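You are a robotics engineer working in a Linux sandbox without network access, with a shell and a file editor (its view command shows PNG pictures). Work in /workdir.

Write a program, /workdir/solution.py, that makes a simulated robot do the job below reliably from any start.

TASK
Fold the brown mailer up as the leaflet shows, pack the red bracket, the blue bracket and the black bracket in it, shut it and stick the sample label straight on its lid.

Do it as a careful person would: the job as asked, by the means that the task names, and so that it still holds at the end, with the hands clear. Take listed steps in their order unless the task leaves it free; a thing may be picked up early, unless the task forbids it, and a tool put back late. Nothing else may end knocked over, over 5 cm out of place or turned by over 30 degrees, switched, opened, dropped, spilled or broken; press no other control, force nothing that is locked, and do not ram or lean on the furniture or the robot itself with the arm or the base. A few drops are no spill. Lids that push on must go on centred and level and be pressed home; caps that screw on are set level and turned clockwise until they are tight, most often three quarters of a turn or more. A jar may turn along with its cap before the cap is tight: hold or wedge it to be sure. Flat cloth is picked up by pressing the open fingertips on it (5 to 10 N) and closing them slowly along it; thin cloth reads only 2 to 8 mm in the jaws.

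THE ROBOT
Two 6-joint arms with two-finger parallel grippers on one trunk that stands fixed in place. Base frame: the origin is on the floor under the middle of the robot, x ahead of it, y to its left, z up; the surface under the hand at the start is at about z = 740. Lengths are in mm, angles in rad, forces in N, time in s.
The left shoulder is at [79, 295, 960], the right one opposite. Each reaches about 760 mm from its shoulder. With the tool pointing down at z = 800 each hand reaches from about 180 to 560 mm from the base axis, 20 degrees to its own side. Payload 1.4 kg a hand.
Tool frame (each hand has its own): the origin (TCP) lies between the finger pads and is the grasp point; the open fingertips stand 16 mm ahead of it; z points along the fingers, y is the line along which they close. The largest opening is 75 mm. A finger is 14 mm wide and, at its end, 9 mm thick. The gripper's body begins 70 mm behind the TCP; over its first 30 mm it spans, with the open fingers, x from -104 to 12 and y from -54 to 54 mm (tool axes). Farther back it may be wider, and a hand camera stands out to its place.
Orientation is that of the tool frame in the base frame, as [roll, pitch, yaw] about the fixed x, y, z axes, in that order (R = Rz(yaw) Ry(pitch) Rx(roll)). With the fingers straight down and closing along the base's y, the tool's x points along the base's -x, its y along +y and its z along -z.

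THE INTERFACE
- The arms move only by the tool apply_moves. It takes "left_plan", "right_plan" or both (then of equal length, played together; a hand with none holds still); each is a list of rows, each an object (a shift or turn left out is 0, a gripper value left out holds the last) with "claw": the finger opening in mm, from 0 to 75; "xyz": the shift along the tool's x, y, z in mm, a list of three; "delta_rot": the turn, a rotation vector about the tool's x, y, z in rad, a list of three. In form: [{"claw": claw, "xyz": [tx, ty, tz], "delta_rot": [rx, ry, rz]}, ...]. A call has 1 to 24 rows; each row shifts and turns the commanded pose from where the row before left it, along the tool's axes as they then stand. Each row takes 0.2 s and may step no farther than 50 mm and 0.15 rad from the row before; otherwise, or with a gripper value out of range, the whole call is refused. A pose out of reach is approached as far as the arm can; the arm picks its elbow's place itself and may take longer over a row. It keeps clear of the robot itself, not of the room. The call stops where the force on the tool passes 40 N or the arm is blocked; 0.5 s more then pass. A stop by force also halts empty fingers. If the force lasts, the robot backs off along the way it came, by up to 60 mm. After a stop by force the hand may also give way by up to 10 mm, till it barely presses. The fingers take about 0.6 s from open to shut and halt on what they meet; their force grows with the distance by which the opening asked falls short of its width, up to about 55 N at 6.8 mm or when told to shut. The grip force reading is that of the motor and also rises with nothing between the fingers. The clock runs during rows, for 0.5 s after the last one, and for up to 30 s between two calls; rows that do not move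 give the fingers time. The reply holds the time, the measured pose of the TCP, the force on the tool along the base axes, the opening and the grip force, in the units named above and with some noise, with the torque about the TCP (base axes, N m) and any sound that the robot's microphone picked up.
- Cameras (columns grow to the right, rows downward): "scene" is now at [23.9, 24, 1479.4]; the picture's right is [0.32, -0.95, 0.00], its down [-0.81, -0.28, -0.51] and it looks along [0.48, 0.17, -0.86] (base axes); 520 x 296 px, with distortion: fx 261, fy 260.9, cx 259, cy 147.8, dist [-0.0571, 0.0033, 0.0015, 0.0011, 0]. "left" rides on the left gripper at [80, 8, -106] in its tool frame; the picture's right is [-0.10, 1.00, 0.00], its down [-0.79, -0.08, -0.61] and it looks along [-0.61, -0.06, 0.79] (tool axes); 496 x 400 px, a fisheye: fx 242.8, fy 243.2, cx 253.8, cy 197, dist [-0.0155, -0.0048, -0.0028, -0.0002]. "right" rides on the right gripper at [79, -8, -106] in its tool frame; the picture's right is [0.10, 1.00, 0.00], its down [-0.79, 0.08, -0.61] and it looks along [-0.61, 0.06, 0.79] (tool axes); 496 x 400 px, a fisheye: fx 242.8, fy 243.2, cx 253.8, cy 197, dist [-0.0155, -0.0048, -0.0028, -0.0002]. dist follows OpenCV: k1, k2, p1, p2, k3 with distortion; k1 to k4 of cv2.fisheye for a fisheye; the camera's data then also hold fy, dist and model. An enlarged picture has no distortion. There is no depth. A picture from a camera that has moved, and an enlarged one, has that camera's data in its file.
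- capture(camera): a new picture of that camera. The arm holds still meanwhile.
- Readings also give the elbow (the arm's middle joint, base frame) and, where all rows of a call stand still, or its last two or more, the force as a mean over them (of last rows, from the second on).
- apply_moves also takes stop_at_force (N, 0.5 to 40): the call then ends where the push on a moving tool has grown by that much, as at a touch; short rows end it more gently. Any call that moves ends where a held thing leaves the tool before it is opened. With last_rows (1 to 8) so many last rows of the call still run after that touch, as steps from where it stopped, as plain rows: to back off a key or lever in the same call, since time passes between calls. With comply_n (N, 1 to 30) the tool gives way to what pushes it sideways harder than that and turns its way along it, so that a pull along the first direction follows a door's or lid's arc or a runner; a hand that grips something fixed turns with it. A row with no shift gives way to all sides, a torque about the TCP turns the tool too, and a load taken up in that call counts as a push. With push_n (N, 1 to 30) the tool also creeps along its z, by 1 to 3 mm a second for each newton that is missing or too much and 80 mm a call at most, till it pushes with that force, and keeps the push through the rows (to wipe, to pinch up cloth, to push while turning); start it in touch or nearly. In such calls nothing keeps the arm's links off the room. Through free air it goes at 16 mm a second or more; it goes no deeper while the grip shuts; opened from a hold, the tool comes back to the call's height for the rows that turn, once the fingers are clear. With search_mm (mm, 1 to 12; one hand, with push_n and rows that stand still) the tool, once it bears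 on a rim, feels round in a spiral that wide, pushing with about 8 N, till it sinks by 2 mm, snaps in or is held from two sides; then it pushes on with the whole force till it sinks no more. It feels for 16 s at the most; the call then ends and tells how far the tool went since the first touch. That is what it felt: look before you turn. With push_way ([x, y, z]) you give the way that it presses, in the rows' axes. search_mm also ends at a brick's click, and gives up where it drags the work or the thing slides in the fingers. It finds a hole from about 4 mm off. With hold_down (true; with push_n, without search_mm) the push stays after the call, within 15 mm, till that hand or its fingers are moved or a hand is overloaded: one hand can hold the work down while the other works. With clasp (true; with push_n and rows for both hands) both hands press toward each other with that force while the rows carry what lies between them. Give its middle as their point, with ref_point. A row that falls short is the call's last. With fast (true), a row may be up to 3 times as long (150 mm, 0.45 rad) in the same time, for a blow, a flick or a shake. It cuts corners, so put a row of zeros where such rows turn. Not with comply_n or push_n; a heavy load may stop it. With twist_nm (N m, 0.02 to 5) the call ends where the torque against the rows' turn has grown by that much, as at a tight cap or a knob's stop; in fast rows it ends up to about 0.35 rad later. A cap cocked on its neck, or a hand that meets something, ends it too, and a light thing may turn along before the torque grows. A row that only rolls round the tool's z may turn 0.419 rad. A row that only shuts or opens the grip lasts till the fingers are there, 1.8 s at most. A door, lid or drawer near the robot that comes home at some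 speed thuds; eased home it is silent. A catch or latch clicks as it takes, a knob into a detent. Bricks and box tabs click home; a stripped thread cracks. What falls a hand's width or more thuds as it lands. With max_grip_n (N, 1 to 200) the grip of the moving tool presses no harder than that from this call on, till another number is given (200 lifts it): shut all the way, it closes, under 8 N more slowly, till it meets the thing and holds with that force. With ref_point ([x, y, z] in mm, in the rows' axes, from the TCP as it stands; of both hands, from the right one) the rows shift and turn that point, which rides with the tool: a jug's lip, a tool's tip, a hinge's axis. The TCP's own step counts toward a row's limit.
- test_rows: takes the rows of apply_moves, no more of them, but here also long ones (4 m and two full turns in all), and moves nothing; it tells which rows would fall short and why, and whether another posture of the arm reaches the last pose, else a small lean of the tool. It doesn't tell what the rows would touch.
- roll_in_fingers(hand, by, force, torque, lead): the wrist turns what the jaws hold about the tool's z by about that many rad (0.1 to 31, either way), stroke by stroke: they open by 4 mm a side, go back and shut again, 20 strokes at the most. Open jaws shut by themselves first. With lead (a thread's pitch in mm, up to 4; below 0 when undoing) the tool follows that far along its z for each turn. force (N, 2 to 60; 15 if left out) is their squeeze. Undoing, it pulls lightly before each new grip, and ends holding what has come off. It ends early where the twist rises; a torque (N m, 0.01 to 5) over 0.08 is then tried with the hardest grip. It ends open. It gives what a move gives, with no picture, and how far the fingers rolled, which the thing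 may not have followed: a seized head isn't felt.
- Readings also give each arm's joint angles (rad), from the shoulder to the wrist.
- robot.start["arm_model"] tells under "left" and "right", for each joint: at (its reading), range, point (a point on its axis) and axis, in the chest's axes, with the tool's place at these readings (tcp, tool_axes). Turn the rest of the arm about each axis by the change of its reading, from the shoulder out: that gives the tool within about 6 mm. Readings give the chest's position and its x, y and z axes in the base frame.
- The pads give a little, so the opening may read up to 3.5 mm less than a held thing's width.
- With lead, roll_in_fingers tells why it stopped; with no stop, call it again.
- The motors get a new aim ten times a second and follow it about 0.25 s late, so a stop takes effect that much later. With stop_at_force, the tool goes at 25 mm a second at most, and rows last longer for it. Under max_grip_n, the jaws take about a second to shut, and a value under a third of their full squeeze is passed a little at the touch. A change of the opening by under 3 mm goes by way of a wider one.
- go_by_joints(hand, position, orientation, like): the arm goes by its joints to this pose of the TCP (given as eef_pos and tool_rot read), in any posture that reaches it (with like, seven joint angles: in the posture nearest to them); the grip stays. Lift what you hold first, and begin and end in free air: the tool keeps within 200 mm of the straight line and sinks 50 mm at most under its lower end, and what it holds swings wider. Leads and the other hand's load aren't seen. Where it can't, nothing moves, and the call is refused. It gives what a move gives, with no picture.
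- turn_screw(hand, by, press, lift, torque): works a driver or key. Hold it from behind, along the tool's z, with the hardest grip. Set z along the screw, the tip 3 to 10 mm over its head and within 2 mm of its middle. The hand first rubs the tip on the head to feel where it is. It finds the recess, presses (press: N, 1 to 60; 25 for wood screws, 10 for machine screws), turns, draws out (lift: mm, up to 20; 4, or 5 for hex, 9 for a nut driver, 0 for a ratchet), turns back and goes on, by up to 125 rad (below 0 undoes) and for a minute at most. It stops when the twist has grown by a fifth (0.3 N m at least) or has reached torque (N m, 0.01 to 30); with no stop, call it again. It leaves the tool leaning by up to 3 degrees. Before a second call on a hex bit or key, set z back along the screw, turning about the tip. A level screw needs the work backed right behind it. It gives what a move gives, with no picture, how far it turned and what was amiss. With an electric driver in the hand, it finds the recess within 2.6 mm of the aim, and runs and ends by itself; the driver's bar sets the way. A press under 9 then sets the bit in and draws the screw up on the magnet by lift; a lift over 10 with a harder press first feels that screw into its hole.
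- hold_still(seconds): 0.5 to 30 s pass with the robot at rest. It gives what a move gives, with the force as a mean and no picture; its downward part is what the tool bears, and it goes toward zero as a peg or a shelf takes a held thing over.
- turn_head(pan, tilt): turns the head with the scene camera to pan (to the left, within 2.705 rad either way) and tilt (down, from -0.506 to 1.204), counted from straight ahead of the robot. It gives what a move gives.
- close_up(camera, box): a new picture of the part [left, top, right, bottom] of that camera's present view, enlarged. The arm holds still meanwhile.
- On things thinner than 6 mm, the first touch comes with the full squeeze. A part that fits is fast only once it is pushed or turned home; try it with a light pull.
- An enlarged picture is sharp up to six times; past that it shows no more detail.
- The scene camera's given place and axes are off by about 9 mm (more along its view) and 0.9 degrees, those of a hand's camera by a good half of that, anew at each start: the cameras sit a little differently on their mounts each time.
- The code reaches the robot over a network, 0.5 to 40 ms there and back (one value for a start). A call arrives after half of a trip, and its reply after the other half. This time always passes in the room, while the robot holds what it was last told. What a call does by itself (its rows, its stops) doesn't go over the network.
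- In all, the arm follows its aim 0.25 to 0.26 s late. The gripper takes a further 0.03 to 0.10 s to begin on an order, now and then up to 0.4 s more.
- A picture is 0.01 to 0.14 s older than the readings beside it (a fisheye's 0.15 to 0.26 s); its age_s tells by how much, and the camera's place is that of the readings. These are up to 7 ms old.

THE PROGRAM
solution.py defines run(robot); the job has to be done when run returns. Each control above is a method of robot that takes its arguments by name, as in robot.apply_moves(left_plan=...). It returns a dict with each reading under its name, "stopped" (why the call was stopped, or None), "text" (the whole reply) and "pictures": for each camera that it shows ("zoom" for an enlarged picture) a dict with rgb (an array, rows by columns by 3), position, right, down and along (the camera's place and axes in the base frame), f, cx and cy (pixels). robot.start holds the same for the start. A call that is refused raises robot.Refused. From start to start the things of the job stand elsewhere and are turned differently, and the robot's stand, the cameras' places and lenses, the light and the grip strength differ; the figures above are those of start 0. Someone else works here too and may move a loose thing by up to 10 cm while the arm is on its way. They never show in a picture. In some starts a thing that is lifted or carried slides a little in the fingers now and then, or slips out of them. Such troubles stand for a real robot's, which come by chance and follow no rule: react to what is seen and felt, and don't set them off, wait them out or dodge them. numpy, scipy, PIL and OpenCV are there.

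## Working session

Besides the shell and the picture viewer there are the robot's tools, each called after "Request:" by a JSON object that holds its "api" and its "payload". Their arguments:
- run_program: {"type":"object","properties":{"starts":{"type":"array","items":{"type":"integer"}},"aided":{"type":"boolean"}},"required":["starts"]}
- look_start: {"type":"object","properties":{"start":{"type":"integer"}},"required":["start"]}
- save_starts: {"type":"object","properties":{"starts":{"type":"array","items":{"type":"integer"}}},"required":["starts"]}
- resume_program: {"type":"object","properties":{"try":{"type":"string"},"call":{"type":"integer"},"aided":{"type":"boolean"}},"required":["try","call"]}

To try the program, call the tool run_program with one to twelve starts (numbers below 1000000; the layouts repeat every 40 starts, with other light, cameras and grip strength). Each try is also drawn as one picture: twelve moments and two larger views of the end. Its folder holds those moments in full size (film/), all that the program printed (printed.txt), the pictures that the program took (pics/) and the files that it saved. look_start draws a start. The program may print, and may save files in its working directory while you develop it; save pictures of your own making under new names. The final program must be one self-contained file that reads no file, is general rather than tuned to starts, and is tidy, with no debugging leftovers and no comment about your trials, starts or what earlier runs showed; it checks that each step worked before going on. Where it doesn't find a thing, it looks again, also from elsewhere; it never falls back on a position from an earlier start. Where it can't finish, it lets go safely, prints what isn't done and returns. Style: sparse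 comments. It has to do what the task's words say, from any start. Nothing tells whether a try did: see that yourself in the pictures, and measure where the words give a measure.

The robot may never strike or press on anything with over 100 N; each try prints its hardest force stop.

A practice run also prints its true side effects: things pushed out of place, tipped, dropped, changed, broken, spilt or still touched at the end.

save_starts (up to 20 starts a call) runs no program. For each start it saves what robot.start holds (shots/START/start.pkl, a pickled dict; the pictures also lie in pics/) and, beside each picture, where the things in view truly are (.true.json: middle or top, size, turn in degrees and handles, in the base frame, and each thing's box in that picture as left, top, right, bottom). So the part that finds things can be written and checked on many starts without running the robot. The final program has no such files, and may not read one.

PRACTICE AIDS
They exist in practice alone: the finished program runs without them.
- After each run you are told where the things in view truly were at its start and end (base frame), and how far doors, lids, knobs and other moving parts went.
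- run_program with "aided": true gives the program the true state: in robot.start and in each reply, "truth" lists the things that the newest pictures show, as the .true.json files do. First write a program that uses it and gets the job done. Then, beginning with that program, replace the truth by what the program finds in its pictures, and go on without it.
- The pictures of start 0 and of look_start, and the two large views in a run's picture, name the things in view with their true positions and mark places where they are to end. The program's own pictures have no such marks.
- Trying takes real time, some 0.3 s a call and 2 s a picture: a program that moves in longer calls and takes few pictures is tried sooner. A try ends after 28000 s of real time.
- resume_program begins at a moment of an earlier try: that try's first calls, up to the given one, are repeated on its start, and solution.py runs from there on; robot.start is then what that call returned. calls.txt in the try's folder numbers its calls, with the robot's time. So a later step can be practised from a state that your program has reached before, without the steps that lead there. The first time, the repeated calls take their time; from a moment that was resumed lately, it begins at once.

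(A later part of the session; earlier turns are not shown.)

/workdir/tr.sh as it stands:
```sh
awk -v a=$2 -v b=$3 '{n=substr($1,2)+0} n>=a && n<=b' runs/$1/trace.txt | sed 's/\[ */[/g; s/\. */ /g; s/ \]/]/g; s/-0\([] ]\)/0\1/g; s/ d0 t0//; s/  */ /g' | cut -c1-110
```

Request:
{"api": "run_program", "payload": {"starts": [6,19,9,4,38,2,16,12], "aided": true}}

```text
start 6: the program ran to its end; ended at 1156 s after 763 calls; force stops 0; side effects: none; picture: runs/128_start6/film.png
truly, at the start (base frame, mm): brown mailer middle [451.0, 53.0, 741.0], turned -86.0 degrees; red bracket middle [473.0, -246.0, 758.0], turned -1.0 degrees; brown mailer inside top [455.0, 53.0, 743.0], turned -86.0 degrees; blue bracket middle [364.0, -201.0, 758.0], turned 106.0 degrees; black bracket middle [401.0, -269.0, 758.0], turned -48.0 degrees; sample label middle [614.0, -165.0, 815.0], turned -74.0 degrees; brown mailer front wall middle [367.0, 46.0, 741.0], turned to 0.0 degrees (shut 90.0, open 0.0); brown mailer right front ear middle [376.0, -68.0, 741.0], turned to -0.0 degrees (shut 90.0, open 0.0); brown mailer right inner wall middle [466.0, -134.0, 741.0], turned to 0.0 degrees (shut 90.0, open 0.0); brown mailer left front ear middle [359.0, 161.0, 741.0], turned to -0.0 degrees (shut 90.0, open 0.0); pallet bracket middle [420.0, -373.0, 762.0], turned -93.0 degrees; brown mailer right wall top middle [463.0, -102.0, 741.0], turned to 0.0 degrees (shut 90.0, open 0.0); brown mailer right outer wall middle [461.0, -70.0, 741.0], turned to -0.0 degrees (shut 90.0, open 0.0); pallet bracket middle [420.0, -427.0, 762.0], turned -90.0 degrees; brown mailer left outer wall middle [442.0, 175.0, 741.0], turned to -0.0 degrees (shut 90.0, open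 0.0); pallet bracket middle [520.0, -373.0, 762.0], turned -88.0 degrees
truly, at the end (base frame, mm): brown mailer middle [402.0, -104.0, 741.0], turned -92.0 degrees; red bracket middle [405.0, -149.0, 761.0], turned -93.0 degrees; brown mailer inside top [406.0, -104.0, 743.0], turned -92.0 degrees; blue bracket middle [406.0, -63.0, 761.0], turned 92.0 degrees; black bracket middle [403.0, -105.0, 761.0], turned -95.0 degrees; sample label middle [614.0, -165.0, 815.0], turned -74.0 degrees; brown mailer right lid wing middle [420.0, -182.0, 843.0], turned to 103.4 degrees (shut 90.0, open 0.0); brown mailer tuck flap middle [398.0, -104.0, 907.0], turned to 53.5 degrees (shut 90.0, open 0.0); brown mailer right wall top middle [398.0, -194.0, 800.0], turned to 82.0 degrees (shut 90.0, open 0.0); pallet bracket middle [420.0, -373.0, 762.0], turned -93.0 degrees; brown mailer right front ear middle [365.0, -193.0, 771.0], turned to 89.5 degrees (shut 90.0, open 0.0); brown mailer right outer wall middle [398.0, -198.0, 771.0], turned to 89.5 degrees (shut 90.0, open 0.0); brown mailer right inner wall middle [399.0, -191.0, 772.0], turned to 97.3 degrees (shut 90.0, open 0.0); pallet bracket middle [420.0, -427.0, 762.0], turned -90.0 degrees; brown mailer lid middle [443.0, -106.0, 850.0], turned to 26.8 degrees (shut 90.0, open 0.0); brown mailer right back ear middle [432.0, -196.0, 771.0], turned to 89.5 degrees (shut 90.0, open 0.0)
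truly, parts that move: brown mailer front wall turns from 90 (shut) to 0 (open) degrees: 0 at the start, 0 to 146.9 on the way, 85.4 at the end; brown mailer right front ear turns from 90 (shut) to 0 (open) degrees: -0 at the start, -27.9 to 138.2 on the way, 89.5 at the end; brown mailer right inner wall turns from 90 (shut) to 0 (open) degrees: 0 at the start, -7.2 to 109.8 on the way, 97.3 at the end; brown mailer left front ear turns from 90 (shut) to 0 (open) degrees: -0 at the start, -27.9 to 134.4 on the way, 89.5 at the end; brown mailer right wall top turns from 90 (shut) to 0 (open) degrees: 0 at the start, -0.1 to 98 on the way, 82 at the end; brown mailer right outer wall turns from 90 (shut) to 0 (open) degrees: -0 at the start, -0.3 to 90.6 on the way, 89.5 at the end; brown mailer left outer wall turns from 90 (shut) to 0 (open) degrees: -0 at the start, -0.1 to 90.4 on the way, 89.6 at the end; brown mailer right back ear turns from 90 (shut) to 0 (open) degrees: 0 at the start, -29.6 to 150.6 on the way, 89.5 at the end

start 19: the program ran to its end; ended at 984 s after 628 calls; force stops 1, the hardest at 40 N; side effects: none; picture: runs/128_start19/film.png
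truly, at the start (base frame, mm): brown mailer middle [438.0, 272.0, 741.0], turned 53.0 degrees; red bracket middle [323.0, 24.0, 758.0], turned -176.0 degrees; brown mailer inside top [435.0, 274.0, 743.0], turned 53.0 degrees; blue bracket middle [432.0, 50.0, 758.0], turned -67.0 degrees; black bracket middle [338.0, -126.0, 758.0], turned 156.0 degrees; sample label middle [495.0, -103.0, 815.0], turned -57.0 degrees; brown mailer left back ear middle [302.0, 231.0, 741.0], turned to 0.0 degrees (shut 90.0, open 0.0); brown mailer left outer wall middle [364.0, 174.0, 741.0], turned to -0.0 degrees (shut 90.0, open 0.0); brown mailer left wall top middle [344.0, 148.0, 741.0], turned to 0.0 degrees (shut 90.0, open 0.0); pallet bracket middle [370.0, -331.0, 762.0], turned -87.0 degrees; brown mailer left inner wall middle [325.0, 123.0, 741.0], turned to 0.0 degrees (shut 90.0, open 0.0); brown mailer back wall middle [370.0, 324.0, 741.0], turned to -0.0 degrees (shut 90.0, open 0.0); brown mailer left lid wing middle [240.0, 293.0, 741.0], turned to 0.0 degrees (shut 90.0, open 0.0); pallet bracket middle [370.0, -277.0, 762.0], turned -90.0 degrees; brown mailer left front ear middle [436.0, 129.0, 741.0], turned to -0.0 degrees (shut 90.0, open 0.0); brown mailer lid middle [303.0, 374.0, 741.0], turned to -0.0 degrees (shut 90.0, open 0.0)
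truly, at the end (base frame, mm): brown mailer middle [388.0, 226.0, 741.0], turned -100.0 degrees; red bracket middle [311.0, -59.0, 758.0], turned -50.0 degrees; brown mailer inside top [392.0, 225.0, 743.0], turned -100.0 degrees; blue bracket middle [413.0, -146.0, 758.0], turned -91.0 degrees; black bracket middle [338.0, -126.0, 758.0], turned 156.0 degrees; sample label middle [495.0, -103.0, 815.0], turned -57.0 degrees; brown mailer tuck flap middle [462.0, 212.0, 934.0], turned to 0.0 degrees (shut 90.0, open 0.0); brown mailer left lid wing middle [474.0, 315.0, 855.0], turned to -0.4 degrees (shut 90.0, open 0.0); brown mailer left wall top middle [404.0, 315.0, 800.0], turned to 79.7 degrees (shut 90.0, open 0.0); brown mailer lid middle [455.0, 214.0, 854.0], turned to 0.1 degrees (shut 90.0, open 0.0); brown mailer left front ear middle [370.0, 321.0, 772.0], turned to 89.5 degrees (shut 90.0, open 0.0); brown mailer left inner wall middle [404.0, 311.0, 772.0], turned to 99.5 degrees (shut 90.0, open 0.0); brown mailer left outer wall middle [405.0, 318.0, 771.0], turned to 89.6 degrees (shut 90.0, open 0.0); brown mailer front wall middle [329.0, 237.0, 770.0], turned to 84.2 degrees (shut 90.0, open 0.0); pallet bracket middle [370.0, -331.0, 762.0], turned -87.0 degrees; brown mailer left back ear middle [438.0, 308.0, 772.0], turned to 89.5 degrees (shut 90.0, open 0.0)
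truly, parts that move: brown mailer left back ear turns from 90 (shut) to 0 (open) degrees: 0 at the start, -23.6 to 149.4 on the way, 89.5 at the end; brown mailer left outer wall turns from 90 (shut) to 0 (open) degrees: -0 at the start, -0.1 to 90.5 on the way, 89.6 at the end; brown mailer left wall top turns from 90 (shut) to 0 (open) degrees: 0 at the start, -0.1 to 90.4 on the way, 79.7 at the end; brown mailer left inner wall turns from 90 (shut) to 0 (open) degrees: 0 at the start, -7.2 to 109.7 on the way, 99.5 at the end; brown mailer back wall turns from 90 (shut) to 0 (open) degrees: -0 at the start, -0.2 to 146.2 on the way, 84.2 at the end; brown mailer left lid wing turns from 90 (shut) to 0 (open) degrees: 0 at the start, -0.4 to 1.4 on the way, -0.4 at the end; brown mailer left front ear turns from 90 (shut) to 0 (open) degrees: -0 at the start, -21 to 143.8 on the way, 89.5 at the end; brown mailer lid turns from 90 (shut) to 0 (open) degrees: -0 at the start, -2.5 to 2.1 on the way, 0.1 at the end

start 9: the program ran to its end; ended at 1324 s after 860 calls; force stops 0; side effects: sample box on the floor; picture: runs/128_start9/film.png
truly, at the start (base frame, mm): brown mailer middle [477.0, 277.0, 741.0], turned -74.0 degrees; red bracket middle [448.0, -11.0, 758.0], turned -116.0 degrees; brown mailer inside top [481.0, 278.0, 743.0], turned -74.0 degrees; blue bracket middle [401.0, -157.0, 758.0], turned -39.0 degrees; black bracket middle [646.0, -160.0, 758.0], turned 95.0 degrees; sample label middle [625.0, -52.0, 815.0], turned -94.0 degrees; brown mailer right front ear middle [427.0, 144.0, 741.0], turned to -0.0 degrees (shut 90.0, open 0.0); pallet bracket middle [470.0, -381.0, 762.0], turned -87.0 degrees;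 brown mailer front wall middle [395.0, 254.0, 741.0], turned to 0.0 degrees (shut 90.0, open 0.0); pallet bracket middle [470.0, -327.0, 762.0], turned -90.0 degrees; pallet bracket middle [470.0, -273.0, 762.0], turned -93.0 degrees; brown mailer right outer wall middle [510.0, 159.0, 741.0], turned to -0.0 degrees (shut 90.0, open 0.0); brown mailer left front ear middle [365.0, 365.0, 741.0], turned to -0.0 degrees (shut 90.0, open 0.0); brown mailer right wall top middle [518.0, 128.0, 741.0], turned to 0.0 degrees (shut 90.0, open 0.0); shallow bracket tray middle [520.0, -327.0, 747.0], turned -90.0 degrees; brown mailer right inner wall middle [527.0, 97.0, 741.0], turned to 0.0 degrees (shut 90.0, open 0.0)
truly, at the end (base frame, mm): brown mailer middle [186.0, -335.0, 1.0], turned 169.0 degrees; red bracket middle [227.0, -366.0, 24.0], turned 172.0 degrees; brown mailer inside top [185.0, -339.0, 3.0], turned 169.0 degrees; blue bracket middle [259.0, -333.0, 21.0], turned 171.0 degrees; black bracket middle [210.0, -333.0, 21.0], turned -13.0 degrees; sample label middle [625.0, -52.0, 815.0], turned -94.0 degrees; pallet bracket middle [470.0, -327.0, 762.0], turned -90.0 degrees; pallet bracket middle [470.0, -381.0, 762.0], turned -87.0 degrees; pallet bracket middle [470.0, -273.0, 762.0], turned -93.0 degrees; shallow bracket tray middle [520.0, -327.0, 747.0], turned -90.0 degrees; pallet bracket middle [570.0, -327.0, 762.0], turned -92.0 degrees; pallet bracket middle [570.0, -381.0, 762.0], turned -89.0 degrees; pallet bracket middle [570.0, -273.0, 762.0], turned -88.0 degrees
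truly, parts that move: brown mailer right front ear turns from 90 (shut) to 0 (open) degrees: -0 at the start, -27.4 to 133.9 on the way, 89.4 at the end; brown mailer front wall turns from 90 (shut) to 0 (open) degrees: 0 at the start, 0 to 146.2 on the way, 84 at the end; brown mailer right outer wall turns from 90 (shut) to 0 (open) degrees: -0 at the start, -0.4 to 90.4 on the way, 89.5 at the end; brown mailer left front ear turns from 90 (shut) to 0 (open) degrees: -0 at the start, -27.4 to 143.7 on the way, 89.5 at the end; brown mailer right wall top turns from 90 (shut) to 0 (open) degrees: 0 at the start, -0.1 to 98.2 on the way, 79.9 at the end; brown mailer right inner wall turns from 90 (shut) to 0 (open) degrees: 0 at the start, -8 to 105.8 on the way, 99.3 at the end; brown mailer left outer wall turns from 90 (shut) to 0 (open) degrees: -0 at the start, -0 to 90.5 on the way, 89.6 at the end; brown mailer left wall top turns from 90 (shut) to 0 (open) degrees: 0 at the start, -0.1 to 89.4 on the way, 78.6 at the end

start 4: the program ran to its end; ended at 1077 s after 681 calls; force stops 0; side effects: none; picture: runs/128_start4/film.png
truly, at the start (base frame, mm): brown mailer middle [465.0, 251.0, 741.0], turned -92.0 degrees; red bracket middle [360.0, 16.0, 758.0], turned -96.0 degrees; brown mailer inside top [469.0, 250.0, 743.0], turned -92.0 degrees; blue bracket middle [370.0, -50.0, 758.0], turned 73.0 degrees; black bracket middle [460.0, -139.0, 758.0], turned 37.0 degrees; sample label middle [590.0, -102.0, 815.0], turned -70.0 degrees; pallet bracket middle [420.0, -381.0, 762.0], turned -87.0 degrees; pallet bracket middle [420.0, -327.0, 762.0], turned -90.0 degrees; brown mailer right front ear middle [377.0, 139.0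, 741.0], turned to -0.0 degrees (shut 90.0, open 0.0); pallet bracket middle [420.0, -273.0, 762.0], turned -93.0 degrees; brown mailer front wall middle [380.0, 254.0, 741.0], turned to 0.0 degrees (shut 90.0, open 0.0); shallow bracket tray middle [470.0, -327.0, 747.0], turned -90.0 degrees; pallet bracket middle [520.0, -381.0, 762.0], turned -89.0 degrees; brown mailer right outer wall middle [461.0, 128.0, 741.0], turned to -0.0 degrees (shut 90.0, open 0.0); pallet bracket middle [520.0, -327.0, 762.0], turned -92.0 degrees; brown mailer right wall top middle [459.0, 96.0, 741.0], turned to 0.0 degrees (shut 90.0, open 0.0)
truly, at the end (base frame, mm): brown mailer middle [425.0, 209.0, 741.0], turned -99.0 degrees; red bracket middle [368.0, -183.0, 758.0], turned -90.0 degrees; brown mailer inside top [429.0, 208.0, 743.0], turned -99.0 degrees; blue bracket middle [351.0, -101.0, 758.0], turned 91.0 degrees; black bracket middle [460.0, -139.0, 758.0], turned 37.0 degrees; sample label middle [590.0, -102.0, 815.0], turned -70.0 degrees; brown mailer tuck flap middle [495.0, 198.0, 934.0], turned to 0.1 degrees (shut 90.0, open 0.0); brown mailer left lid wing middle [504.0, 301.0, 855.0], turned to 0.4 degrees (shut 90.0, open 0.0); brown mailer left wall top middle [439.0, 298.0, 800.0], turned to 81.3 degrees (shut 90.0, open 0.0); brown mailer lid middle [489.0, 199.0, 854.0], turned to -1.6 degrees (shut 90.0, open 0.0); brown mailer left front ear middle [405.0, 303.0, 771.0], turned to 89.5 degrees (shut 90.0, open 0.0); brown mailer left inner wall middle [438.0, 294.0, 772.0], turned to 97.9 degrees (shut 90.0, open 0.0); brown mailer left outer wall middle [439.0, 301.0, 771.0], turned to 89.5 degrees (shut 90.0, open 0.0); brown mailer front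 wall middle [367.0, 218.0, 770.0], turned to 85.6 degrees (shut 90.0, open 0.0); pallet bracket middle [420.0, -327.0, 762.0], turned -90.0 degrees; pallet bracket middle [420.0, -273.0, 762.0], turned -93.0 degrees
truly, parts that move: brown mailer right front ear turns from 90 (shut) to 0 (open) degrees: -0 at the start, -19.4 to 135.1 on the way, 78.8 at the end; brown mailer front wall turns from 90 (shut) to 0 (open) degrees: 0 at the start, 0 to 145.1 on the way, 85.6 at the end; brown mailer right outer wall turns from 90 (shut) to 0 (open) degrees: -0 at the start, -0 to 3.1 on the way, 0 at the end; brown mailer right wall top turns from 90 (shut) to 0 (open) degrees: 0 at the start, 0 to 0.2 on the way, 0.1 at the end; brown mailer left front ear turns from 90 (shut) to 0 (open) degrees: -0 at the start, -19.4 to 146.4 on the way, 89.5 at the end; brown mailer left outer wall turns from 90 (shut) to 0 (open) degrees: -0 at the start, -0 to 90.6 on the way, 89.5 at the end; brown mailer left wall top turns from 90 (shut) to 0 (open) degrees: 0 at the start, -0.1 to 96 on the way, 81.3 at the end; brown mailer back wall turns from 90 (shut) to 0 (open) degrees: -0 at the start, -0.1 to 147 on the way, 86.7 at the end

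start 38: the program ran to its end; ended at 1050 s after 685 calls; force stops 0; side effects: none; picture: runs/128_start38/film.png
truly, at the start (base frame, mm): brown mailer middle [404.0, 88.0, 741.0], turned -58.0 degrees; red bracket middle [316.0, -170.0, 758.0], turned -11.0 degrees; brown mailer inside top [407.0, 90.0, 743.0], turned -58.0 degrees; blue bracket middle [440.0, -279.0, 758.0], turned -141.0 degrees; black bracket middle [407.0, -167.0, 758.0], turned 7.0 degrees; sample label middle [572.0, -117.0, 815.0], turned -94.0 degrees; pallet bracket middle [370.0, -373.0, 762.0], turned -93.0 degrees; brown mailer front wall middle [331.0, 43.0, 741.0], turned to 0.0 degrees (shut 90.0, open 0.0); brown mailer left front ear middle [272.0, 141.0, 741.0], turned to -0.0 degrees (shut 90.0, open 0.0); pallet bracket middle [470.0, -373.0, 762.0], turned -88.0 degrees; pallet bracket middle [370.0, -427.0, 762.0], turned -90.0 degrees; shallow bracket tray middle [420.0, -427.0, 747.0], turned -90.0 degrees; brown mailer left outer wall middle [339.0, 192.0, 741.0], turned to -0.0 degrees (shut 90.0, open 0.0); pallet bracket middle [470.0, -427.0, 762.0], turned -92.0 degrees; brown mailer right front ear middle [393.0, -54.0, 741.0], turned to -0.0 degrees (shut 90.0, open 0.0); brown mailer left wall top middle [322.0, 220.0, 741.0], turned to 0.0 degrees (shut 90.0, open 0.0)
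truly, at the end (base frame, mm): brown mailer middle [412.0, 194.0, 741.0], turned -100.0 degrees; red bracket middle [316.0, -170.0, 758.0], turned -11.0 degrees; brown mailer inside top [416.0, 193.0, 743.0], turned -100.0 degrees; blue bracket middle [440.0, -279.0, 758.0], turned -141.0 degrees; black bracket middle [407.0, -167.0, 758.0], turned 7.0 degrees; sample label middle [572.0, -117.0, 815.0], turned -94.0 degrees; brown mailer tuck flap middle [483.0, 182.0, 934.0], turned to 0.0 degrees (shut 90.0, open 0.0); brown mailer left lid wing middle [494.0, 285.0, 855.0], turned to -0.4 degrees (shut 90.0, open 0.0); brown mailer left wall top middle [428.0, 283.0, 800.0], turned to 79.6 degrees (shut 90.0, open 0.0); brown mailer left front ear middle [394.0, 289.0, 771.0], turned to 89.5 degrees (shut 90.0, open 0.0); brown mailer lid middle [476.0, 183.0, 854.0], turned to -1.3 degrees (shut 90.0, open 0.0); brown mailer left inner wall middle [427.0, 279.0, 772.0], turned to 99.6 degrees (shut 90.0, open 0.0); brown mailer left outer wall middle [429.0, 286.0, 771.0], turned to 89.6 degrees (shut 90.0, open 0.0); brown mailer front wall middle [354.0, 204.0, 770.0], turned to 84.4 degrees (shut 90.0, open 0.0); pallet bracket middle [370.0, -373.0, 762.0], turned -93.0 degrees; brown mailer left back ear middle [461.0, 277.0, 771.0], turned to 89.5 degrees (shut 90.0, open 0.0)
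truly, parts that move: brown mailer front wall turns from 90 (shut) to 0 (open) degrees: 0 at the start, 0 to 147 on the way, 84.4 at the end; brown mailer left front ear turns from 90 (shut) to 0 (open) degrees: -0 at the start, -28 to 144.2 on the way, 89.5 at the end; brown mailer left outer wall turns from 90 (shut) to 0 (open) degrees: -0 at the start, -0 to 90.5 on the way, 89.6 at the end; brown mailer right front ear turns from 90 (shut) to 0 (open) degrees: -0 at the start, -28 to 132.2 on the way, 76.8 at the end; brown mailer left wall top turns from 90 (shut) to 0 (open) degrees: 0 at the start, 0 to 91.8 on the way, 79.6 at the end; brown mailer right inner wall turns from 90 (shut) to 0 (open) degrees: 0 at the start, -0.2 to 0.4 on the way, -0.1 at the end; brown mailer left inner wall turns from 90 (shut) to 0 (open) degrees: 0 at the start, -6.4 to 110.3 on the way, 99.6 at the end; brown mailer left back ear turns from 90 (shut) to 0 (open) degrees: 0 at the start, -24.5 to 151 on the way, 89.5 at the end

start 2: the program ran to its end; ended at 893 s after 578 calls; force stops 0; side effects: none; picture: runs/128_start2/film.png
truly, at the start (base frame, mm): brown mailer middle [447.0, 358.0, 741.0], turned -94.0 degrees; red bracket middle [392.0, -94.0, 758.0], turned -6.0 degrees; brown mailer inside top [451.0, 358.0, 743.0], turned -94.0 degrees; blue bracket middle [465.0, 75.0, 758.0], turned -50.0 degrees; black bracket middle [352.0, 83.0, 758.0], turned 161.0 degrees; sample label middle [627.0, 105.0, 815.0], turned -123.0 degrees; brown mailer right front ear middle [356.0, 249.0, 741.0], turned to -0.0 degrees (shut 90.0, open 0.0); brown mailer front wall middle [362.0, 363.0, 741.0], turned to 0.0 degrees (shut 90.0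, open 0.0); brown mailer right outer wall middle [439.0, 236.0, 741.0], turned to -0.0 degrees (shut 90.0, open 0.0); brown mailer right wall top middle [437.0, 203.0, 741.0], turned to 0.0 degrees (shut 90.0, open 0.0); brown mailer right inner wall middle [435.0, 172.0, 741.0], turned to 0.0 degrees (shut 90.0, open 0.0); brown mailer left front ear middle [371.0, 478.0, 741.0], turned to -0.0 degrees (shut 90.0, open 0.0); pallet bracket middle [420.0, -223.0, 762.0], turned -93.0 degrees; brown mailer right back ear middle [524.0, 238.0, 741.0], turned to 0.0 degrees (shut 90.0, open 0.0); brown mailer left outer wall middle [455.0, 480.0, 741.0], turned to -0.0 degrees (shut 90.0, open 0.0); brown mailer back wall middle [533.0, 352.0, 741.0], turned to -0.0 degrees (shut 90.0, open 0.0)
truly, at the end (base frame, mm): brown mailer middle [375.0, 134.0, 741.0], turned -109.0 degrees; red bracket middle [392.0, -94.0, 758.0], turned -6.0 degrees; brown mailer inside top [379.0, 133.0, 743.0], turned -109.0 degrees; blue bracket middle [503.0, -115.0, 758.0], turned -88.0 degrees; black bracket middle [483.0, -57.0, 758.0], turned 90.0 degrees; sample label middle [627.0, 105.0, 815.0], turned -123.0 degrees; brown mailer left lid wing middle [478.0, 208.0, 854.0], turned to 0.5 degrees (shut 90.0, open 0.0); brown mailer left inner wall middle [418.0, 258.0, 794.0], turned to 64.9 degrees (shut 90.0, open 0.0); brown mailer tuck flap middle [456.0, 106.0, 932.0], turned to -0.0 degrees (shut 90.0, open 0.0); brown mailer left front ear middle [373.0, 236.0, 772.0], turned to 76.2 degrees (shut 90.0, open 0.0); pallet bracket middle [420.0, -331.0, 762.0], turned -87.0 degrees; brown mailer left wall top middle [423.0, 274.0, 769.0], turned to 40.2 degrees (shut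 90.0, open 0.0); pallet bracket middle [420.0, -277.0, 762.0], turned -90.0 degrees; brown mailer left outer wall middle [414.0, 248.0, 754.0], turned to 24.6 degrees (shut 90.0, open 0.0); pallet bracket middle [420.0, -223.0, 762.0], turned -93.0 degrees; brown mailer lid middle [445.0, 110.0, 853.0], turned to -0.2 degrees (shut 90.0, open 0.0)
truly, parts that move: brown mailer right front ear turns from 90 (shut) to 0 (open) degrees: -0 at the start, -31.5 to -0 on the way, -15.1 at the end; brown mailer front wall turns from 90 (shut) to 0 (open) degrees: 0 at the start, 0 to 147.8 on the way, 83.2 at the end; brown mailer right outer wall turns from 90 (shut) to 0 (open) degrees: -0 at the start, -0.2 to 1.1 on the way, 0.2 at the end; brown mailer right wall top turns from 90 (shut) to 0 (open) degrees: 0 at the start, -0.1 to 0 on the way, 0 at the end; brown mailer right inner wall turns from 90 (shut) to 0 (open) degrees: 0 at the start, 0 to 0 on the way, -0 at the end; brown mailer left front ear turns from 90 (shut) to 0 (open) degrees: -0 at the start, -31.5 to 130.6 on the way, 76.2 at the end; brown mailer right back ear turns from 90 (shut) to 0 (open) degrees: 0 at the start, -30.1 to 13.1 on the way, -10.9 at the end; brown mailer left outer wall turns from 90 (shut) to 0 (open) degrees: -0 at the start, -0 to 91.1 on the way, 24.6 at the end

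start 16: the program ran to its end; ended at 1291 s after 764 calls; force stops 0; side effects: none; picture: runs/128_start16/film.png
truly, at the start (base frame, mm): brown mailer middle [478.0, 246.0, 741.0], turned -131.0 degrees; red bracket middle [532.0, -75.0, 758.0], turned -164.0 degrees; brown mailer inside top [481.0, 243.0, 743.0], turned -131.0 degrees; blue bracket middle [468.0, -211.0, 758.0], turned 18.0 degrees; black bracket middle [440.0, -72.0, 758.0], turned -155.0 degrees; sample label middle [678.0, -155.0, 815.0], turned -101.0 degrees; brown mailer right front ear middle [339.0, 214.0, 741.0], turned to -0.0 degrees (shut 90.0, open 0.0); brown mailer right outer wall middle [398.0, 153.0, 741.0], turned to -0.0 degrees (shut 90.0, open 0.0); brown mailer right wall top middle [377.0, 128.0, 741.0], turned to 0.0 degrees (shut 90.0, open 0.0); brown mailer right inner wall middle [356.0, 104.0, 741.0], turned to 0.0 degrees (shut 90.0, open 0.0); brown mailer front wall middle [413.0, 301.0, 741.0], turned to 0.0 degrees (shut 90.0, open 0.0); brown mailer right back ear middle [467.0, 104.0, 741.0], turned to 0.0 degrees (shut 90.0, open 0.0); brown mailer back wall middle [543.0, 190.0, 741.0], turned to -0.0 degrees (shut 90.0, open 0.0); brown mailer right lid wing middle [539.0, 56.0, 741.0], turned to 0.0 degrees (shut 90.0, open 0.0); pallet bracket middle [470.0, -427.0, 762.0], turned -90.0 degrees; pallet bracket middle [470.0, -481.0, 762.0], turned -87.0 degrees
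truly, at the end (base frame, mm): brown mailer middle [357.0, -24.0, 741.0], turned -95.0 degrees; red bracket middle [388.0, -157.0, 750.0], turned -3.0 degrees; brown mailer inside top [361.0, -24.0, 743.0], turned -95.0 degrees; blue bracket middle [360.0, -26.0, 761.0], turned 86.0 degrees; black bracket middle [382.0, 11.0, 761.0], turned 81.0 degrees; sample label middle [364.0, -47.0, 840.0], turned -94.0 degrees; brown mailer right lid wing middle [352.0, -101.0, 816.0], turned to 103.1 degrees (shut 90.0, open 0.0); pallet bracket middle [470.0, -373.0, 762.0], turned -93.0 degrees; brown mailer right wall top middle [349.0, -114.0, 800.0], turned to 85.3 degrees (shut 90.0, open 0.0); pallet bracket middle [470.0, -427.0, 762.0], turned -90.0 degrees; brown mailer right outer wall middle [349.0, -117.0, 771.0], turned to 89.5 degrees (shut 90.0, open 0.0); brown mailer right inner wall middle [349.0, -110.0, 772.0], turned to 94.0 degrees (shut 90.0, open 0.0); pallet bracket middle [470.0, -481.0, 762.0], turned -87.0 degrees; brown mailer tuck flap middle [303.0, -19.0, 863.0], turned to 42.1 degrees (shut 90.0, open 0.0); brown mailer left lid wing middle [366.0, 53.0, 816.0], turned to 103.1 degrees (shut 90.0, open 0.0); brown mailer left wall top middle [366.0, 66.0, 800.0], turned to 81.3 degrees (shut 90.0, open 0.0)
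truly, parts that move: brown mailer right front ear turns from 90 (shut) to 0 (open) degrees: -0 at the start, -29.5 to 137.8 on the way, 89.5 at the end; brown mailer right outer wall turns from 90 (shut) to 0 (open) degrees: -0 at the start, -0.2 to 90.5 on the way, 89.5 at the end; brown mailer right wall top turns from 90 (shut) to 0 (open) degrees: 0 at the start, -0.1 to 97.9 on the way, 85.3 at the end; brown mailer right inner wall turns from 90 (shut) to 0 (open) degrees: 0 at the start, -7.4 to 105.6 on the way, 94 at the end; brown mailer front wall turns from 90 (shut) to 0 (open) degrees: 0 at the start, 0 to 147.4 on the way, 90.1 at the end; brown mailer right back ear turns from 90 (shut) to 0 (open) degrees: 0 at the start, -31.7 to 152.8 on the way, 89.5 at the end; brown mailer back wall turns from 90 (shut) to 0 (open) degrees: -0 at the start, -0.1 to 146.6 on the way, 87.6 at the end; brown mailer right lid wing turns from 90 (shut) to 0 (open) degrees: 0 at the start, -1 to 172 on the way, 103.1 at the end

start 12: the program ran to its end; ended at 264 s after 207 calls; force stops 2, the hardest at 40 N; side effects: none; picture: runs/128_start12/film.png
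truly, at the start (base frame, mm): brown mailer middle [531.0, 77.0, 741.0], turned 11.0 degrees; red bracket middle [478.0, -102.0, 758.0], turned -43.0 degrees; brown mailer inside top [530.0, 81.0, 743.0], turned 11.0 degrees; blue bracket middle [538.0, -336.0, 758.0], turned 37.0 degrees; black bracket middle [399.0, -252.0, 758.0], turned 38.0 degrees; sample label middle [617.0, -220.0, 815.0], turned -89.0 degrees; brown mailer left inner wall middle [347.0, 41.0, 741.0], turned to 0.0 degrees (shut 90.0, open 0.0); brown mailer left wall top middle [379.0, 47.0, 741.0], turned to 0.0 degrees (shut 90.0, open 0.0); brown mailer left back ear middle [402.0, 138.0, 741.0], turned to 0.0 degrees (shut 90.0, open 0.0); brown mailer left outer wall middle [410.0, 54.0, 741.0], turned to -0.0 degrees (shut 90.0, open 0.0); brown mailer left front ear middle [434.0, -28.0, 741.0], turned to -0.0 degrees (shut 90.0, open 0.0); pallet bracket middle [420.0, -423.0, 762.0], turned -93.0 degrees; brown mailer left lid wing middle [396.0, 225.0, 741.0], turned to 0.0 degrees (shut 90.0, open 0.0); pallet bracket middle [520.0, -423.0, 762.0], turned -88.0 degrees; pallet bracket middle [420.0, -477.0, 762.0], turned -90.0 degrees; brown mailer back wall middle [514.0, 161.0, 741.0], turned to -0.0 degrees (shut 90.0, open 0.0)
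truly, at the end (base frame, mm): brown mailer middle [526.0, 101.0, 742.0], turned 9.0 degrees; red bracket middle [478.0, -102.0, 758.0], turned -43.0 degrees; brown mailer inside top [525.0, 105.0, 743.0], turned 9.0 degrees; blue bracket middle [538.0, -336.0, 758.0], turned 37.0 degrees; black bracket middle [399.0, -252.0, 758.0], turned 38.0 degrees; sample label middle [617.0, -220.0, 815.0], turned -89.0 degrees; pallet bracket middle [420.0, -423.0, 762.0], turned -93.0 degrees; brown mailer left lid wing middle [397.0, 253.0, 742.0], turned to 0.1 degrees (shut 90.0, open 0.0); pallet bracket middle [420.0, -477.0, 762.0], turned -90.0 degrees; brown mailer tuck flap middle [486.0, 348.0, 742.0], turned to 0.0 degrees (shut 90.0, open 0.0); brown mailer left back ear middle [399.0, 166.0, 742.0], turned to 0.2 degrees (shut 90.0, open 0.0); pallet bracket middle [420.0, -531.0, 762.0], turned -87.0 degrees; brown mailer lid middle [499.0, 268.0, 742.0], turned to -0.0 degrees (shut 90.0, open 0.0); pallet bracket middle [520.0, -423.0, 762.0], turned -88.0 degrees; shallow bracket tray middle [470.0, -477.0, 747.0], turned -90.0 degrees; pallet bracket middle [520.0, -477.0, 762.0], turned -92.0 degrees
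truly, parts that move: brown mailer left inner wall turns from 90 (shut) to 0 (open) degrees: 0 at the start, -0.1 to 0 on the way, -0.1 at the end; brown mailer left wall top turns from 90 (shut) to 0 (open) degrees: 0 at the start, -0.1 to 0 on the way, -0.1 at the end; brown mailer left back ear turns from 90 (shut) to 0 (open) degrees: 0 at the start, 0 to 0.2 on the way, 0.2 at the end; brown mailer left outer wall turns from 90 (shut) to 0 (open) degrees: -0 at the start, -0 to 0.7 on the way, 0.5 at the end; brown mailer left front ear turns from 90 (shut) to 0 (open) degrees: -0 at the start, -0 to 0.9 on the way, 0.8 at the end; brown mailer left lid wing turns from 90 (shut) to 0 (open) degrees: 0 at the start, 0 to 0.1 on the way, 0.1 at the end; brown mailer back wall turns from 90 (shut) to 0 (open) degrees: -0 at the start, -0 to -0 on the way, 0 at the end; brown mailer tuck flap turns from 90 (shut) to 0 (open) degrees: -0 at the start, -0 to -0 on the way, 0 at the end
```

```bash
cd /workdir; cat > lg.sh <<'E'
# compact log: bash lg.sh RUN [from-regex]
sed -n "/${2:-.}/,\$p" runs/$1/log.txt | grep -v "held thing left" | sed 's/While trying to/WTT/; s/stopped in row . //; s/the force on the tool passed its limit at 40 N.*/40N/; s/  */ /g' | cut -c1-140 | tr '\n' ';' | sed 's/;\([a-zA-Z]\)/\n\1/g'; echo
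E
for s in 6 19 4 38 2; do echo == $s; bash lg.sh 128_start$s ^close_side; done; echo == 9;  bash lg.sh 128_start9 ^close_side; echo == 16; bash lg.sh 128_start16 ^close_side; echo == 12; bash lg.sh 128_start12
```

```text
== 6
close_side #236 354s; place (420 130 -90) 18 ['13', '18'] 14s; #242 lbe=-10; #283 front=83 rfe=81; #286 rbe=-11; tuck_ear right room 2; #294 rbe=89; #297 back=80; #307 ro=3; #310 ro=-0; #320 ro=3 rt=50; #323 ro=-0; #337 back=84 ro=40 rt=34; #340 ro=36; [423] heard: click, click; #428 (424 135 -91) d6 front=85 ro=90 rt=82 ri=98 rfe=90
close_side #436 647s; place (420 105 -90) 36 [] 2s; #450 (420 109 -89) d5 ; #469 lfe=79; #481 lbe=83; #494 lo=3 lt=37 li=5; #514 lo=40 lt=32 li=0; [547] heard: click, click; #552 (426 109 -91) d6 lo=90 lt=80 li=99 lfe=90 lbe=90; #560 (419 110 -88) d11 
pack #560 877s; place (400 -20 -90) 50 ['1'] 6s; #574 (406 -17 -89) d7 ; black bracket in scene off [-6. 1.] -2.0; blue bracket in right off [3. 8.] 0.0
pack #592 926s; black bracket in scene off [-6. 0.] -1.0; black bracket in right off [-2. -6.] -2.0
pack #609 948s
fold_flaps #626 971s; place (380 -95 -100) 12 ['21', '21'] 8s; #640 (386 -92 -100) d7 ; #660 rw=31; #676 (386 -95 -101) d5 rw=172; #688 (390 -96 -101) d4 tuck=54; #702 (393 -97 -103) d6 lw=32; #727 (405 -103 -92) d33 lid=27 lw=103 rw=103
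shut #727 1190s; place (380 -20 -90) 24 [] 1s
WTT shut the lid: the left hand has no room; withdraw #727
shut #739 1200s; place (380 -20 -90) 24 [] 2s
WTT shut the lid: the left hand has no room; withdraw #739
shut #751 1212s; place (380 -20 -90) 24 [] 1s
WTT shut the lid: the left hand has no room; withdraw #751
shut #763 1223s;
== 19
close_side #439 635s; place (420 205 -90) 22 ['22', '-99'] 17s; #445 lbe=-10; #463 rbe=-11; #478 front=83 lfe=84; #490 lbe=88; #493 back=79; #503 lt=46 li=3; #517 lo=39 lt=28 li=-2; square left room -6; [590] heard: click, click; #595 back=84 lo=90 lt=80 li=100 lfe=90
close_side #604 911s; place (380 230 -100) 2 [] 8s
WTT close the sides: the left hand has no room; withdraw #618
close_side #628 950s;
== 4
close_side #316 468s; place (440 155 -80) 16 ['16', '-99'] 25s; #322 lbe=-12; #341 back=82 rbe=-14; #356 front=82 lfe=86; #367 lbe=87; #380 lo=3; #383 lo=0; #393 lo=3
WTT close the sides: the fingers missed the inner wall; withdraw #400
close_side #424 676s; place stay 13 [] 1s; #444 (445 152 -81) d5 lt=50 li=4; #458 lo=41 lt=26 li=-2; [530] heard: click, click; #535 (448 151 -83) d6 front=86 back=87 lo=90 lt=80 li=99 lfe=90
close_side #543 850s; red bracket in right off [ 0. -5.] -0.0; place (420 205 -100) 14 [] 51s; pin left room -2; #592 lbe=90; tuck_ear right room 0; #600 rfe=79; tuck_ear right room -5; #611 rbe=82; #624 ro=3; #627 ro=0; #637 ro=3
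WTT close the sides: the fingers missed the inner wall; withdraw #647; #666 ro=0
close_side #671 1076s; place stay 19 [] 0s
WTT close the sides: the left hand has no room; withdraw #671
close_side #681 1084s;
== 38
close_side #270 420s; place (420 105 -90) 16 ['16', '-12'] 20s; #276 lbe=-11; #291 (420 109 -90) d4 ; #294 rbe=-11; #309 lfe=85; #321 lbe=89; #324 back=82; #334 lo=3 lt=50 li=3; #351 lo=40 lt=28 li=-2; [429] heard: click, click; #434 (425 121 -93) d14 lo=90 lt=80 li=100 lfe=90 lw=8; #442 lw=-0
close_side #442 717s; place (420 205 -100) 15 [] 5s; #445 back=87; pin left room -1; tuck_ear right room -4; #474 rfe=77; tuck_ear right room 0; #486 rbe=88; #499 ro=3; #502 ro=0; #512 ro=3
WTT close the sides: the fingers missed the inner wall; withdraw #522; #541 ro=0
close_side #546 908s; place stay 21 [] 0s; pin left room -1; #567 ro=3; #570 ro=0; #580 ro=3
WTT close the sides: the fingers missed the inner wall; withdraw #590; #609 ro=0
close_side #614 1008s; place stay 20 [] 0s; pin left room -3; #635 ro=3
WTT close the sides: the fingers missed the inner wall; withdraw #661; #680 (420 192 -100) d5 ro=0
close_side #685 1107s;
== 2
close_side #268 466s; place (420 230 -90) 16 ['16', '14'] 24s; #274 lbe=-10; #291 rbe=-11; #306 lfe=76; #317 lbe=86; #320 back=81; #330 lo=3 lt=47 li=3; #344 front=80 lo=39 lt=29 li=-2; square left room 3; #449 (421 231 -89) d7 front=83 lo=51 li=65 lfe=84; #457 front=87
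close_side #457 781s; place stay 17 [] 1s; #460 back=86; #467 lt=32; square left room -6; #485 (426 230 -92) d9 lo=24 lt=40 lfe=76
WTT close the sides: the left hand has no room; withdraw #485
close_side #509 842s; place (400 180 -100) 16 [] 2s; #523 (405 182 -99) d5 front=84
WTT close the sides: the left hand has no room; withdraw #531
close_side #543 885s; place (380 130 -110) 13 [] 1s; #546 back=82
WTT close the sides: the left hand has no room; withdraw #565
close_side #578 933s;
== 9
close_side #359 499s; place (400 130 -90) 17 ['17', '11'] 17s; #365 lbe=-10; #382 front=83 rbe=-12; #397 lfe=84; #409 lbe=86; #412 back=81; #422 lo=3 lt=48 li=3; #436 lo=37 lt=32 li=-2; square left room -7; [522] heard: click, click; #527 lo=90 lt=79 li=100 lfe=89 lbe=90
close_side #535 773s; place (420 205 -100) 17 [] 6s; #538 back=84; #549 (416 203 -100) d4 ; pin left room -3; #568 rfe=79; tuck_ear right room 3; #580 rbe=90; #593 ro=3 rt=47; #613 ro=40 rt=37; [653] heard: click, click; #658 ro=90 rt=80 ri=99 rfe=89; #666 (414 199 -101) d7 
pack #666 1015s; place (400 5 -90) 17 ['1'] 5s; blue bracket in right off [ 2. -6.] 0.0
pack #699 1061s
pack #717 1082s; black bracket in right off [-1. 16.] 1.0
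fold_flaps #734 1106s; place stay 1 ['9', '16'] 11s; #754 rw=31; #768 rw=172; bend left room 2; #780 tuck=52 lw=-11
WTT fold the wings and the tuck: the left hand has no room; withdraw #784; #797 (411 -29 -97) d37 rw=155; [800] heard: thud; #804 (174 -336 168) d450 
fold_flaps #804 1262s; place (400 -95 -90) 1 ['-6', '17'] 7s; haul right room -1
WTT fold the wings and the tuck: the fingers missed the wall; withdraw #811
fold_flaps #832 1293s; place (400 -95 -90) 1 ['-6', '17'] 6s; haul right room -1
WTT fold the wings and the tuck: the fingers missed the wall; withdraw #839
fold_flaps #860 1322s;
== 16
close_side #225 333s; place (420 205 -100) 18 ['-69', '18'] 18s; #231 lfe=-10 lbe=-11; #245 front=85; tuck_ear right room 1; #272 front=82 rfe=81; #275 rbe=-13; tuck_ear right room -1; #283 rbe=89; #286 back=79; #296 ro=3; #299 ro=0; #309 ro=3 rt=52; #312 ro=-0; #326 back=84 ro=40 rt=37; #329 ro=35; [393] heard: click, click; #398 (426 206 -101) d7 front=86 ro=90 rt=81 ri=98 rfe=90
close_side #407 611s; place (420 105 -90) 29 [] 3s; #421 (424 106 -89) d4 ; pin right room 3; #440 lfe=79; #452 lbe=87; #465 lo=3 lt=46 li=3; #485 lo=40 lt=35 li=-1; roll left room 4; #523 (431 106 -91) d5 lo=90 lt=80 li=99 lfe=90; #531 (422 104 -89) d11 
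pack #531 846s; place stay 15 ['-13'] 1s; black bracket in right off [ 1. 24.] -0.0; black bracket in right off [ 0. 24.] -0.0; #552 (424 114 -84) d17 
pack #552 881s; no blue bracket in right; blue bracket in scene off [-3. 5.] -10.0
pack #571 910s; red bracket in right off [1. 9.] -0.0; red bracket in right off [1. 9.] -3.0; #591 (419 171 -75) d62 
fold_flaps #591 943s; place (400 -20 -90) 13 ['13', '13'] 5s; #594 rt=85 ri=94; #605 (406 -15 -88) d9 ; #625 rw=31; #641 (404 -19 -88) d4 rw=172; #653 (407 -20 -89) d4 tuck=53; #667 lw=32; #692 (410 -18 -87) d8 lid=25 lw=104 rw=103
shut #692 1170s; #696 lid=21; #703 (408 -19 -85) d6 ; #726 (416 -20 -81) d13 lid=97
stick #726 1235s; #764 (367 -29 -95) d63 tuck=42
end #764 1329s;
== 12
gauge [-9.26 3.37 0. ] 0.3
lift_front #80 108s; [87] (left hand): 40N
WTT raise the front wall: (left hand): 40N; withdraw #88; #101 (520 84 10) d5 
lift_front #106 133s; #129 (519 90 10) d6 front=8
lift_front #129 163s; #133 front=5; #162 (517 103 9) d13 front=21
lift_front #162 202s; place (460 230 -130) 24 ['16'] 1s; #165 front=10
WTT raise the front wall: the front wall lies too low for a grip; withdraw #165
lift_front #182 223s; [189] (left hand): 40N
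WTT raise the front wall: (left hand): 40N; withdraw #190
lift_front #207 246s;
```

```bash
cd /workdir; bash tr.sh 128_start2 345 448 | sed 's/err //; s/front=/f/; s/back=/b/'; echo; bash tr.sh 128_start19 555 592 | sed 's/err //; s/front=/f/; s/back=/b/' | tail -14
```

```text
#349 m l [-91 -22 29] [0 0 -1] [0 0 0] w30 1/30 g0 F3 lo=39 lt=29 f80 b81
#351 m l [-91 -22 29] [0 0 -1] [0 0 0] w30 1/30 g0 F1 lo=39 lt=29 f80 b81
#353 g l [-91 -22 29] [0 0 -1] [0 0 0] w1 8/0 g56 F2 lo=39 lt=29 f80 b81
#355 m l [-90 -21 28] [1 -4 1] [-1 0 0] w1 8/0 g56 F9 lo=39 lt=29 f81
#357 m l [-90 -21 28] [1 -4 1] [-1 0 0] w1 8/0 g56 F6 lo=39 lt=29 f81
#359 g l [-91 -18 28] [0 -1 1] [0 0 0] w23 7/24 g0 F4 lo=39 lt=29 f81 b81
#361 m l [-92 -39 72] [-1 3 2] [1 0 0] w23 7/24 g0 F2 lo=39 lt=29 f81
#367 m l [-91 21 30] [0 -1 0] [0 0 0] w30 2/30 g0 F2 lo=39 lt=29 f81
#369 m l [-91 23 31] [0 1 1] [0 0 0] w30 2/30 g0 F3 lo=39 lt=29 f81
#371 g l [-90 24 31] [1 2 1] [1 0 0] w1 5/0 g56 F2 lo=39 lt=29 f81
#373 m l [-91 23 31] [0 6 4] [1 0 0] w1 5/0 g55 F3 lo=39 lt=29 f81
#375 m l [-91 24 31] [0 7 4] [2 0 0] w1 5/0 g56 F1 lo=39 lt=29 f81
#377 g l [-91 24 31] [0 7 4] [2 0 0] w23 6/24 g0 F2 lo=39 lt=29 f81
#379 m l [-92 -10 70] [-1 4 3] [1 0 0] w23 6/24 g0 F6 lo=39 lt=29
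#386 m l [-198 1 55] [-2 1 1] [0 0 0] w49 4/50 g0 F1 lo=38 lt=29 f81 b82
#388 m l [-167 2 46] [-1 0 0] [0 0 0] w49 7/50 g0 F4 lo=41 lt=40 f81
#390 m l [-132 2 50] [-1 -1 4] [0 0 0] w49 6/50 g1 F4 lo=59 lt=70 li=5 f79
#392 m l [-109 1 55] [2 -1 4] [0 0 0] w49 6/50 g0 F3 lo=80 lt=62 li=4
#394 m l [-95 3 58] [-1 1 0] [0 0 0] w49 7/50 g0 F4 lo=90 lt=54 li=3 f79
#396 m l [-78 4 63] [-1 2 1] [0 0 0] w49 7/50 g0 F3 lo=90 lt=61 li=5 f80
#398 m l [-76 3 61] [-2 1 3] [1 0 0] w49 7/50 g0 F3 lo=91 lt=68 li=11 f80
#400 m l [-73 4 56] [-1 1 2] [0 0 0] w49 7/50 g0 F4 lo=91 lt=74 li=20 f81
#402 m l [-71 2 47] [2 -2 0] [0 0 0] w46 6/47 g0 F2 lo=91 lt=76 li=36 f81
#404 m l [-74 4 37] [2 -2 -1] [0 0 0] w40 7/41 g1 F4 lo=90 lt=77 li=53 f82 b82
#406 m l [-80 5 28] [1 -1 0] [0 0 0] w30 4/31 g1 F5 lo=90 lt=76 li=73 f82 b82
#408 m l [-82 5 16] [2 -1 0] [0 0 0] w24 0/24 g1 F3 lo=90 lt=76 li=86 f83 b83
#410 m l [-91 5 16] [0 -1 4] [0 0 -1] w11 6/11 g12 F7 lo=90 lt=71 li=109 f83 b83
#412 m l [-87 6 16] [0 0 1] [0 0 0] w24 2/24 g0 F2 lo=90 lt=70 li=109 f83 b83
#414 m l [-86 6 33] [1 0 0] [0 0 0] w24 6/24 g0 F1 lo=89 lt=63 li=98 f83
#416 m l [-91 5 32] [2 -1 -1] [0 0 -1] w12 6/12 g4 F2 lo=90 lt=69 li=110 f83
#418 m l [-92 6 22] [-1 0 5] [0 0 -1] w13 4/12 g9 F13 lo=90 lt=72 li=108 f83 b83
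#420 m l [-86 5 14] [1 -2 -1] [0 0 0] w24 0/24 g1 F8 lo=89 lt=67 li=100 f83 b83
#422 m l [-91 5 13] [0 -1 1] [0 0 -1] w11 3/11 g12 F7 lo=90 lt=68 li=112 f83 b83
#424 m l [-86 5 13] [1 -1 -2] [0 0 0] w23 8/24 g0 F1 lo=89 lt=67 li=100 f83 b83
#426 m l [-86 3 30] [1 -3 -3] [-1 0 0] w23 8/24 g1 F3 lo=89 lt=62 li=100 f83
#428 m l [-92 3 31] [1 -3 -2] [-1 0 0] w12 2/12 g6 F2 lo=90 lt=69 li=111 f83
#430 m l [-91 4 22] [0 -3 5] [0 0 -1] w13 0/12 g10 F16 lo=90 lt=69 li=111 f83 b83
#432 m l [-86 5 16] [1 -1 1] [0 0 0] w23 8/24 g1 F2 lo=89 lt=67 li=100 f83 b83
#434 m l [-92 6 15] [1 -1 2] [0 -1 -1] w10 3/11 g30 F10 lo=90 lt=68 li=112 f83 b83 d1 t0
#436 m l [-88 5 15] [0 -1 0] [0 -1 0] w24 2/24 g0 F1 lo=89 lt=67 li=101 f83 b83 d1 t0
#438 m l [-87 4 29] [1 -3 -4] [-1 -1 0] w24 3/24 g1 F3 lo=89 lt=62 li=99 f83 d1 t0
#440 m l [-92 4 31] [2 -2 -2] [0 0 -1] w12 3/12 g3 F2 lo=90 lt=68 li=112 f83 d1 t0
#442 m l [-93 4 21] [-1 -2 4] [0 0 0] w13 2/12 g8 F15 lo=90 lt=69 li=111 f83 b83 d1 t0
#444 m l [-87 3 15] [1 -3 0] [0 0 0] w23 9/24 g1 F3 lo=89 lt=66 li=100 f83 b83 d1 t0
#446 m l [-78 -13 85] [0 -2 -3] [0 0 0] w59 5/60 g0 F3 lo=51 lt=31 li=65 d7 t0

#566 m l [-94 3 59] [-1 1 1] [0 0 0] w49 5/50 g0 F4 lo=90 lt=53 li=3 f83
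#568 m l [-78 4 63] [0 2 1] [0 0 0] w49 5/50 g0 F3 lo=90 lt=61 li=5 f83
#570 m l [-74 3 61] [0 1 3] [0 0 0] w49 5/50 g0 F3 lo=90 lt=70 li=8 f83
#572 m l [-72 2 55] [0 -1 1] [0 0 0] w49 5/50 g0 F4 lo=90 lt=78 li=15 f83
#574 m l [-71 2 47] [2 -2 1] [-1 0 0] w47 4/47 g0 F4 lo=90 lt=84 li=26 f84
#576 m l [-74 2 35] [2 -4 -2] [-1 0 0] w41 2/41 g1 F8 lo=90 lt=88 li=42 f84 b84
#578 m l [-80 3 28] [0 -3 0] [-1 0 0] w30 9/31 g1 F4 lo=90 lt=89 li=59 f84 b84
#580 m l [-82 7 19] [2 0 2] [0 0 0] w24 1/24 g2 F6 lo=90 lt=90 li=72 f84 b84
#582 m l [-91 6 17] [1 0 5] [0 -1 -1] w12 1/11 g9 F11 lo=90 lt=68 li=110 f84 b84
#584 m l [-86 7 18] [1 0 3] [0 0 -1] w24 3/24 g1 F1 lo=89 lt=72 li=94 f84 b84
#586 m l [-86 4 29] [1 -2 -4] [-1 0 0] w24 0/24 g1 F3 lo=88 lt=73 li=89 f84 b84
#588 m l [-92 4 30] [1 -2 -3] [-1 0 -1] w12 4/12 g2 F2 lo=90 lt=72 li=108 f84 b84
#590 m l [-91 3 21] [0 -3 4] [-1 0 -1] w13 5/12 g7 F13 lo=90 lt=80 li=100 f84 b84
#592 m l [-78 -18 88] [0 -1 1] [-1 0 0] w59 6/60 g0 F9 lo=90 lt=80 li=100 f84 b84
```

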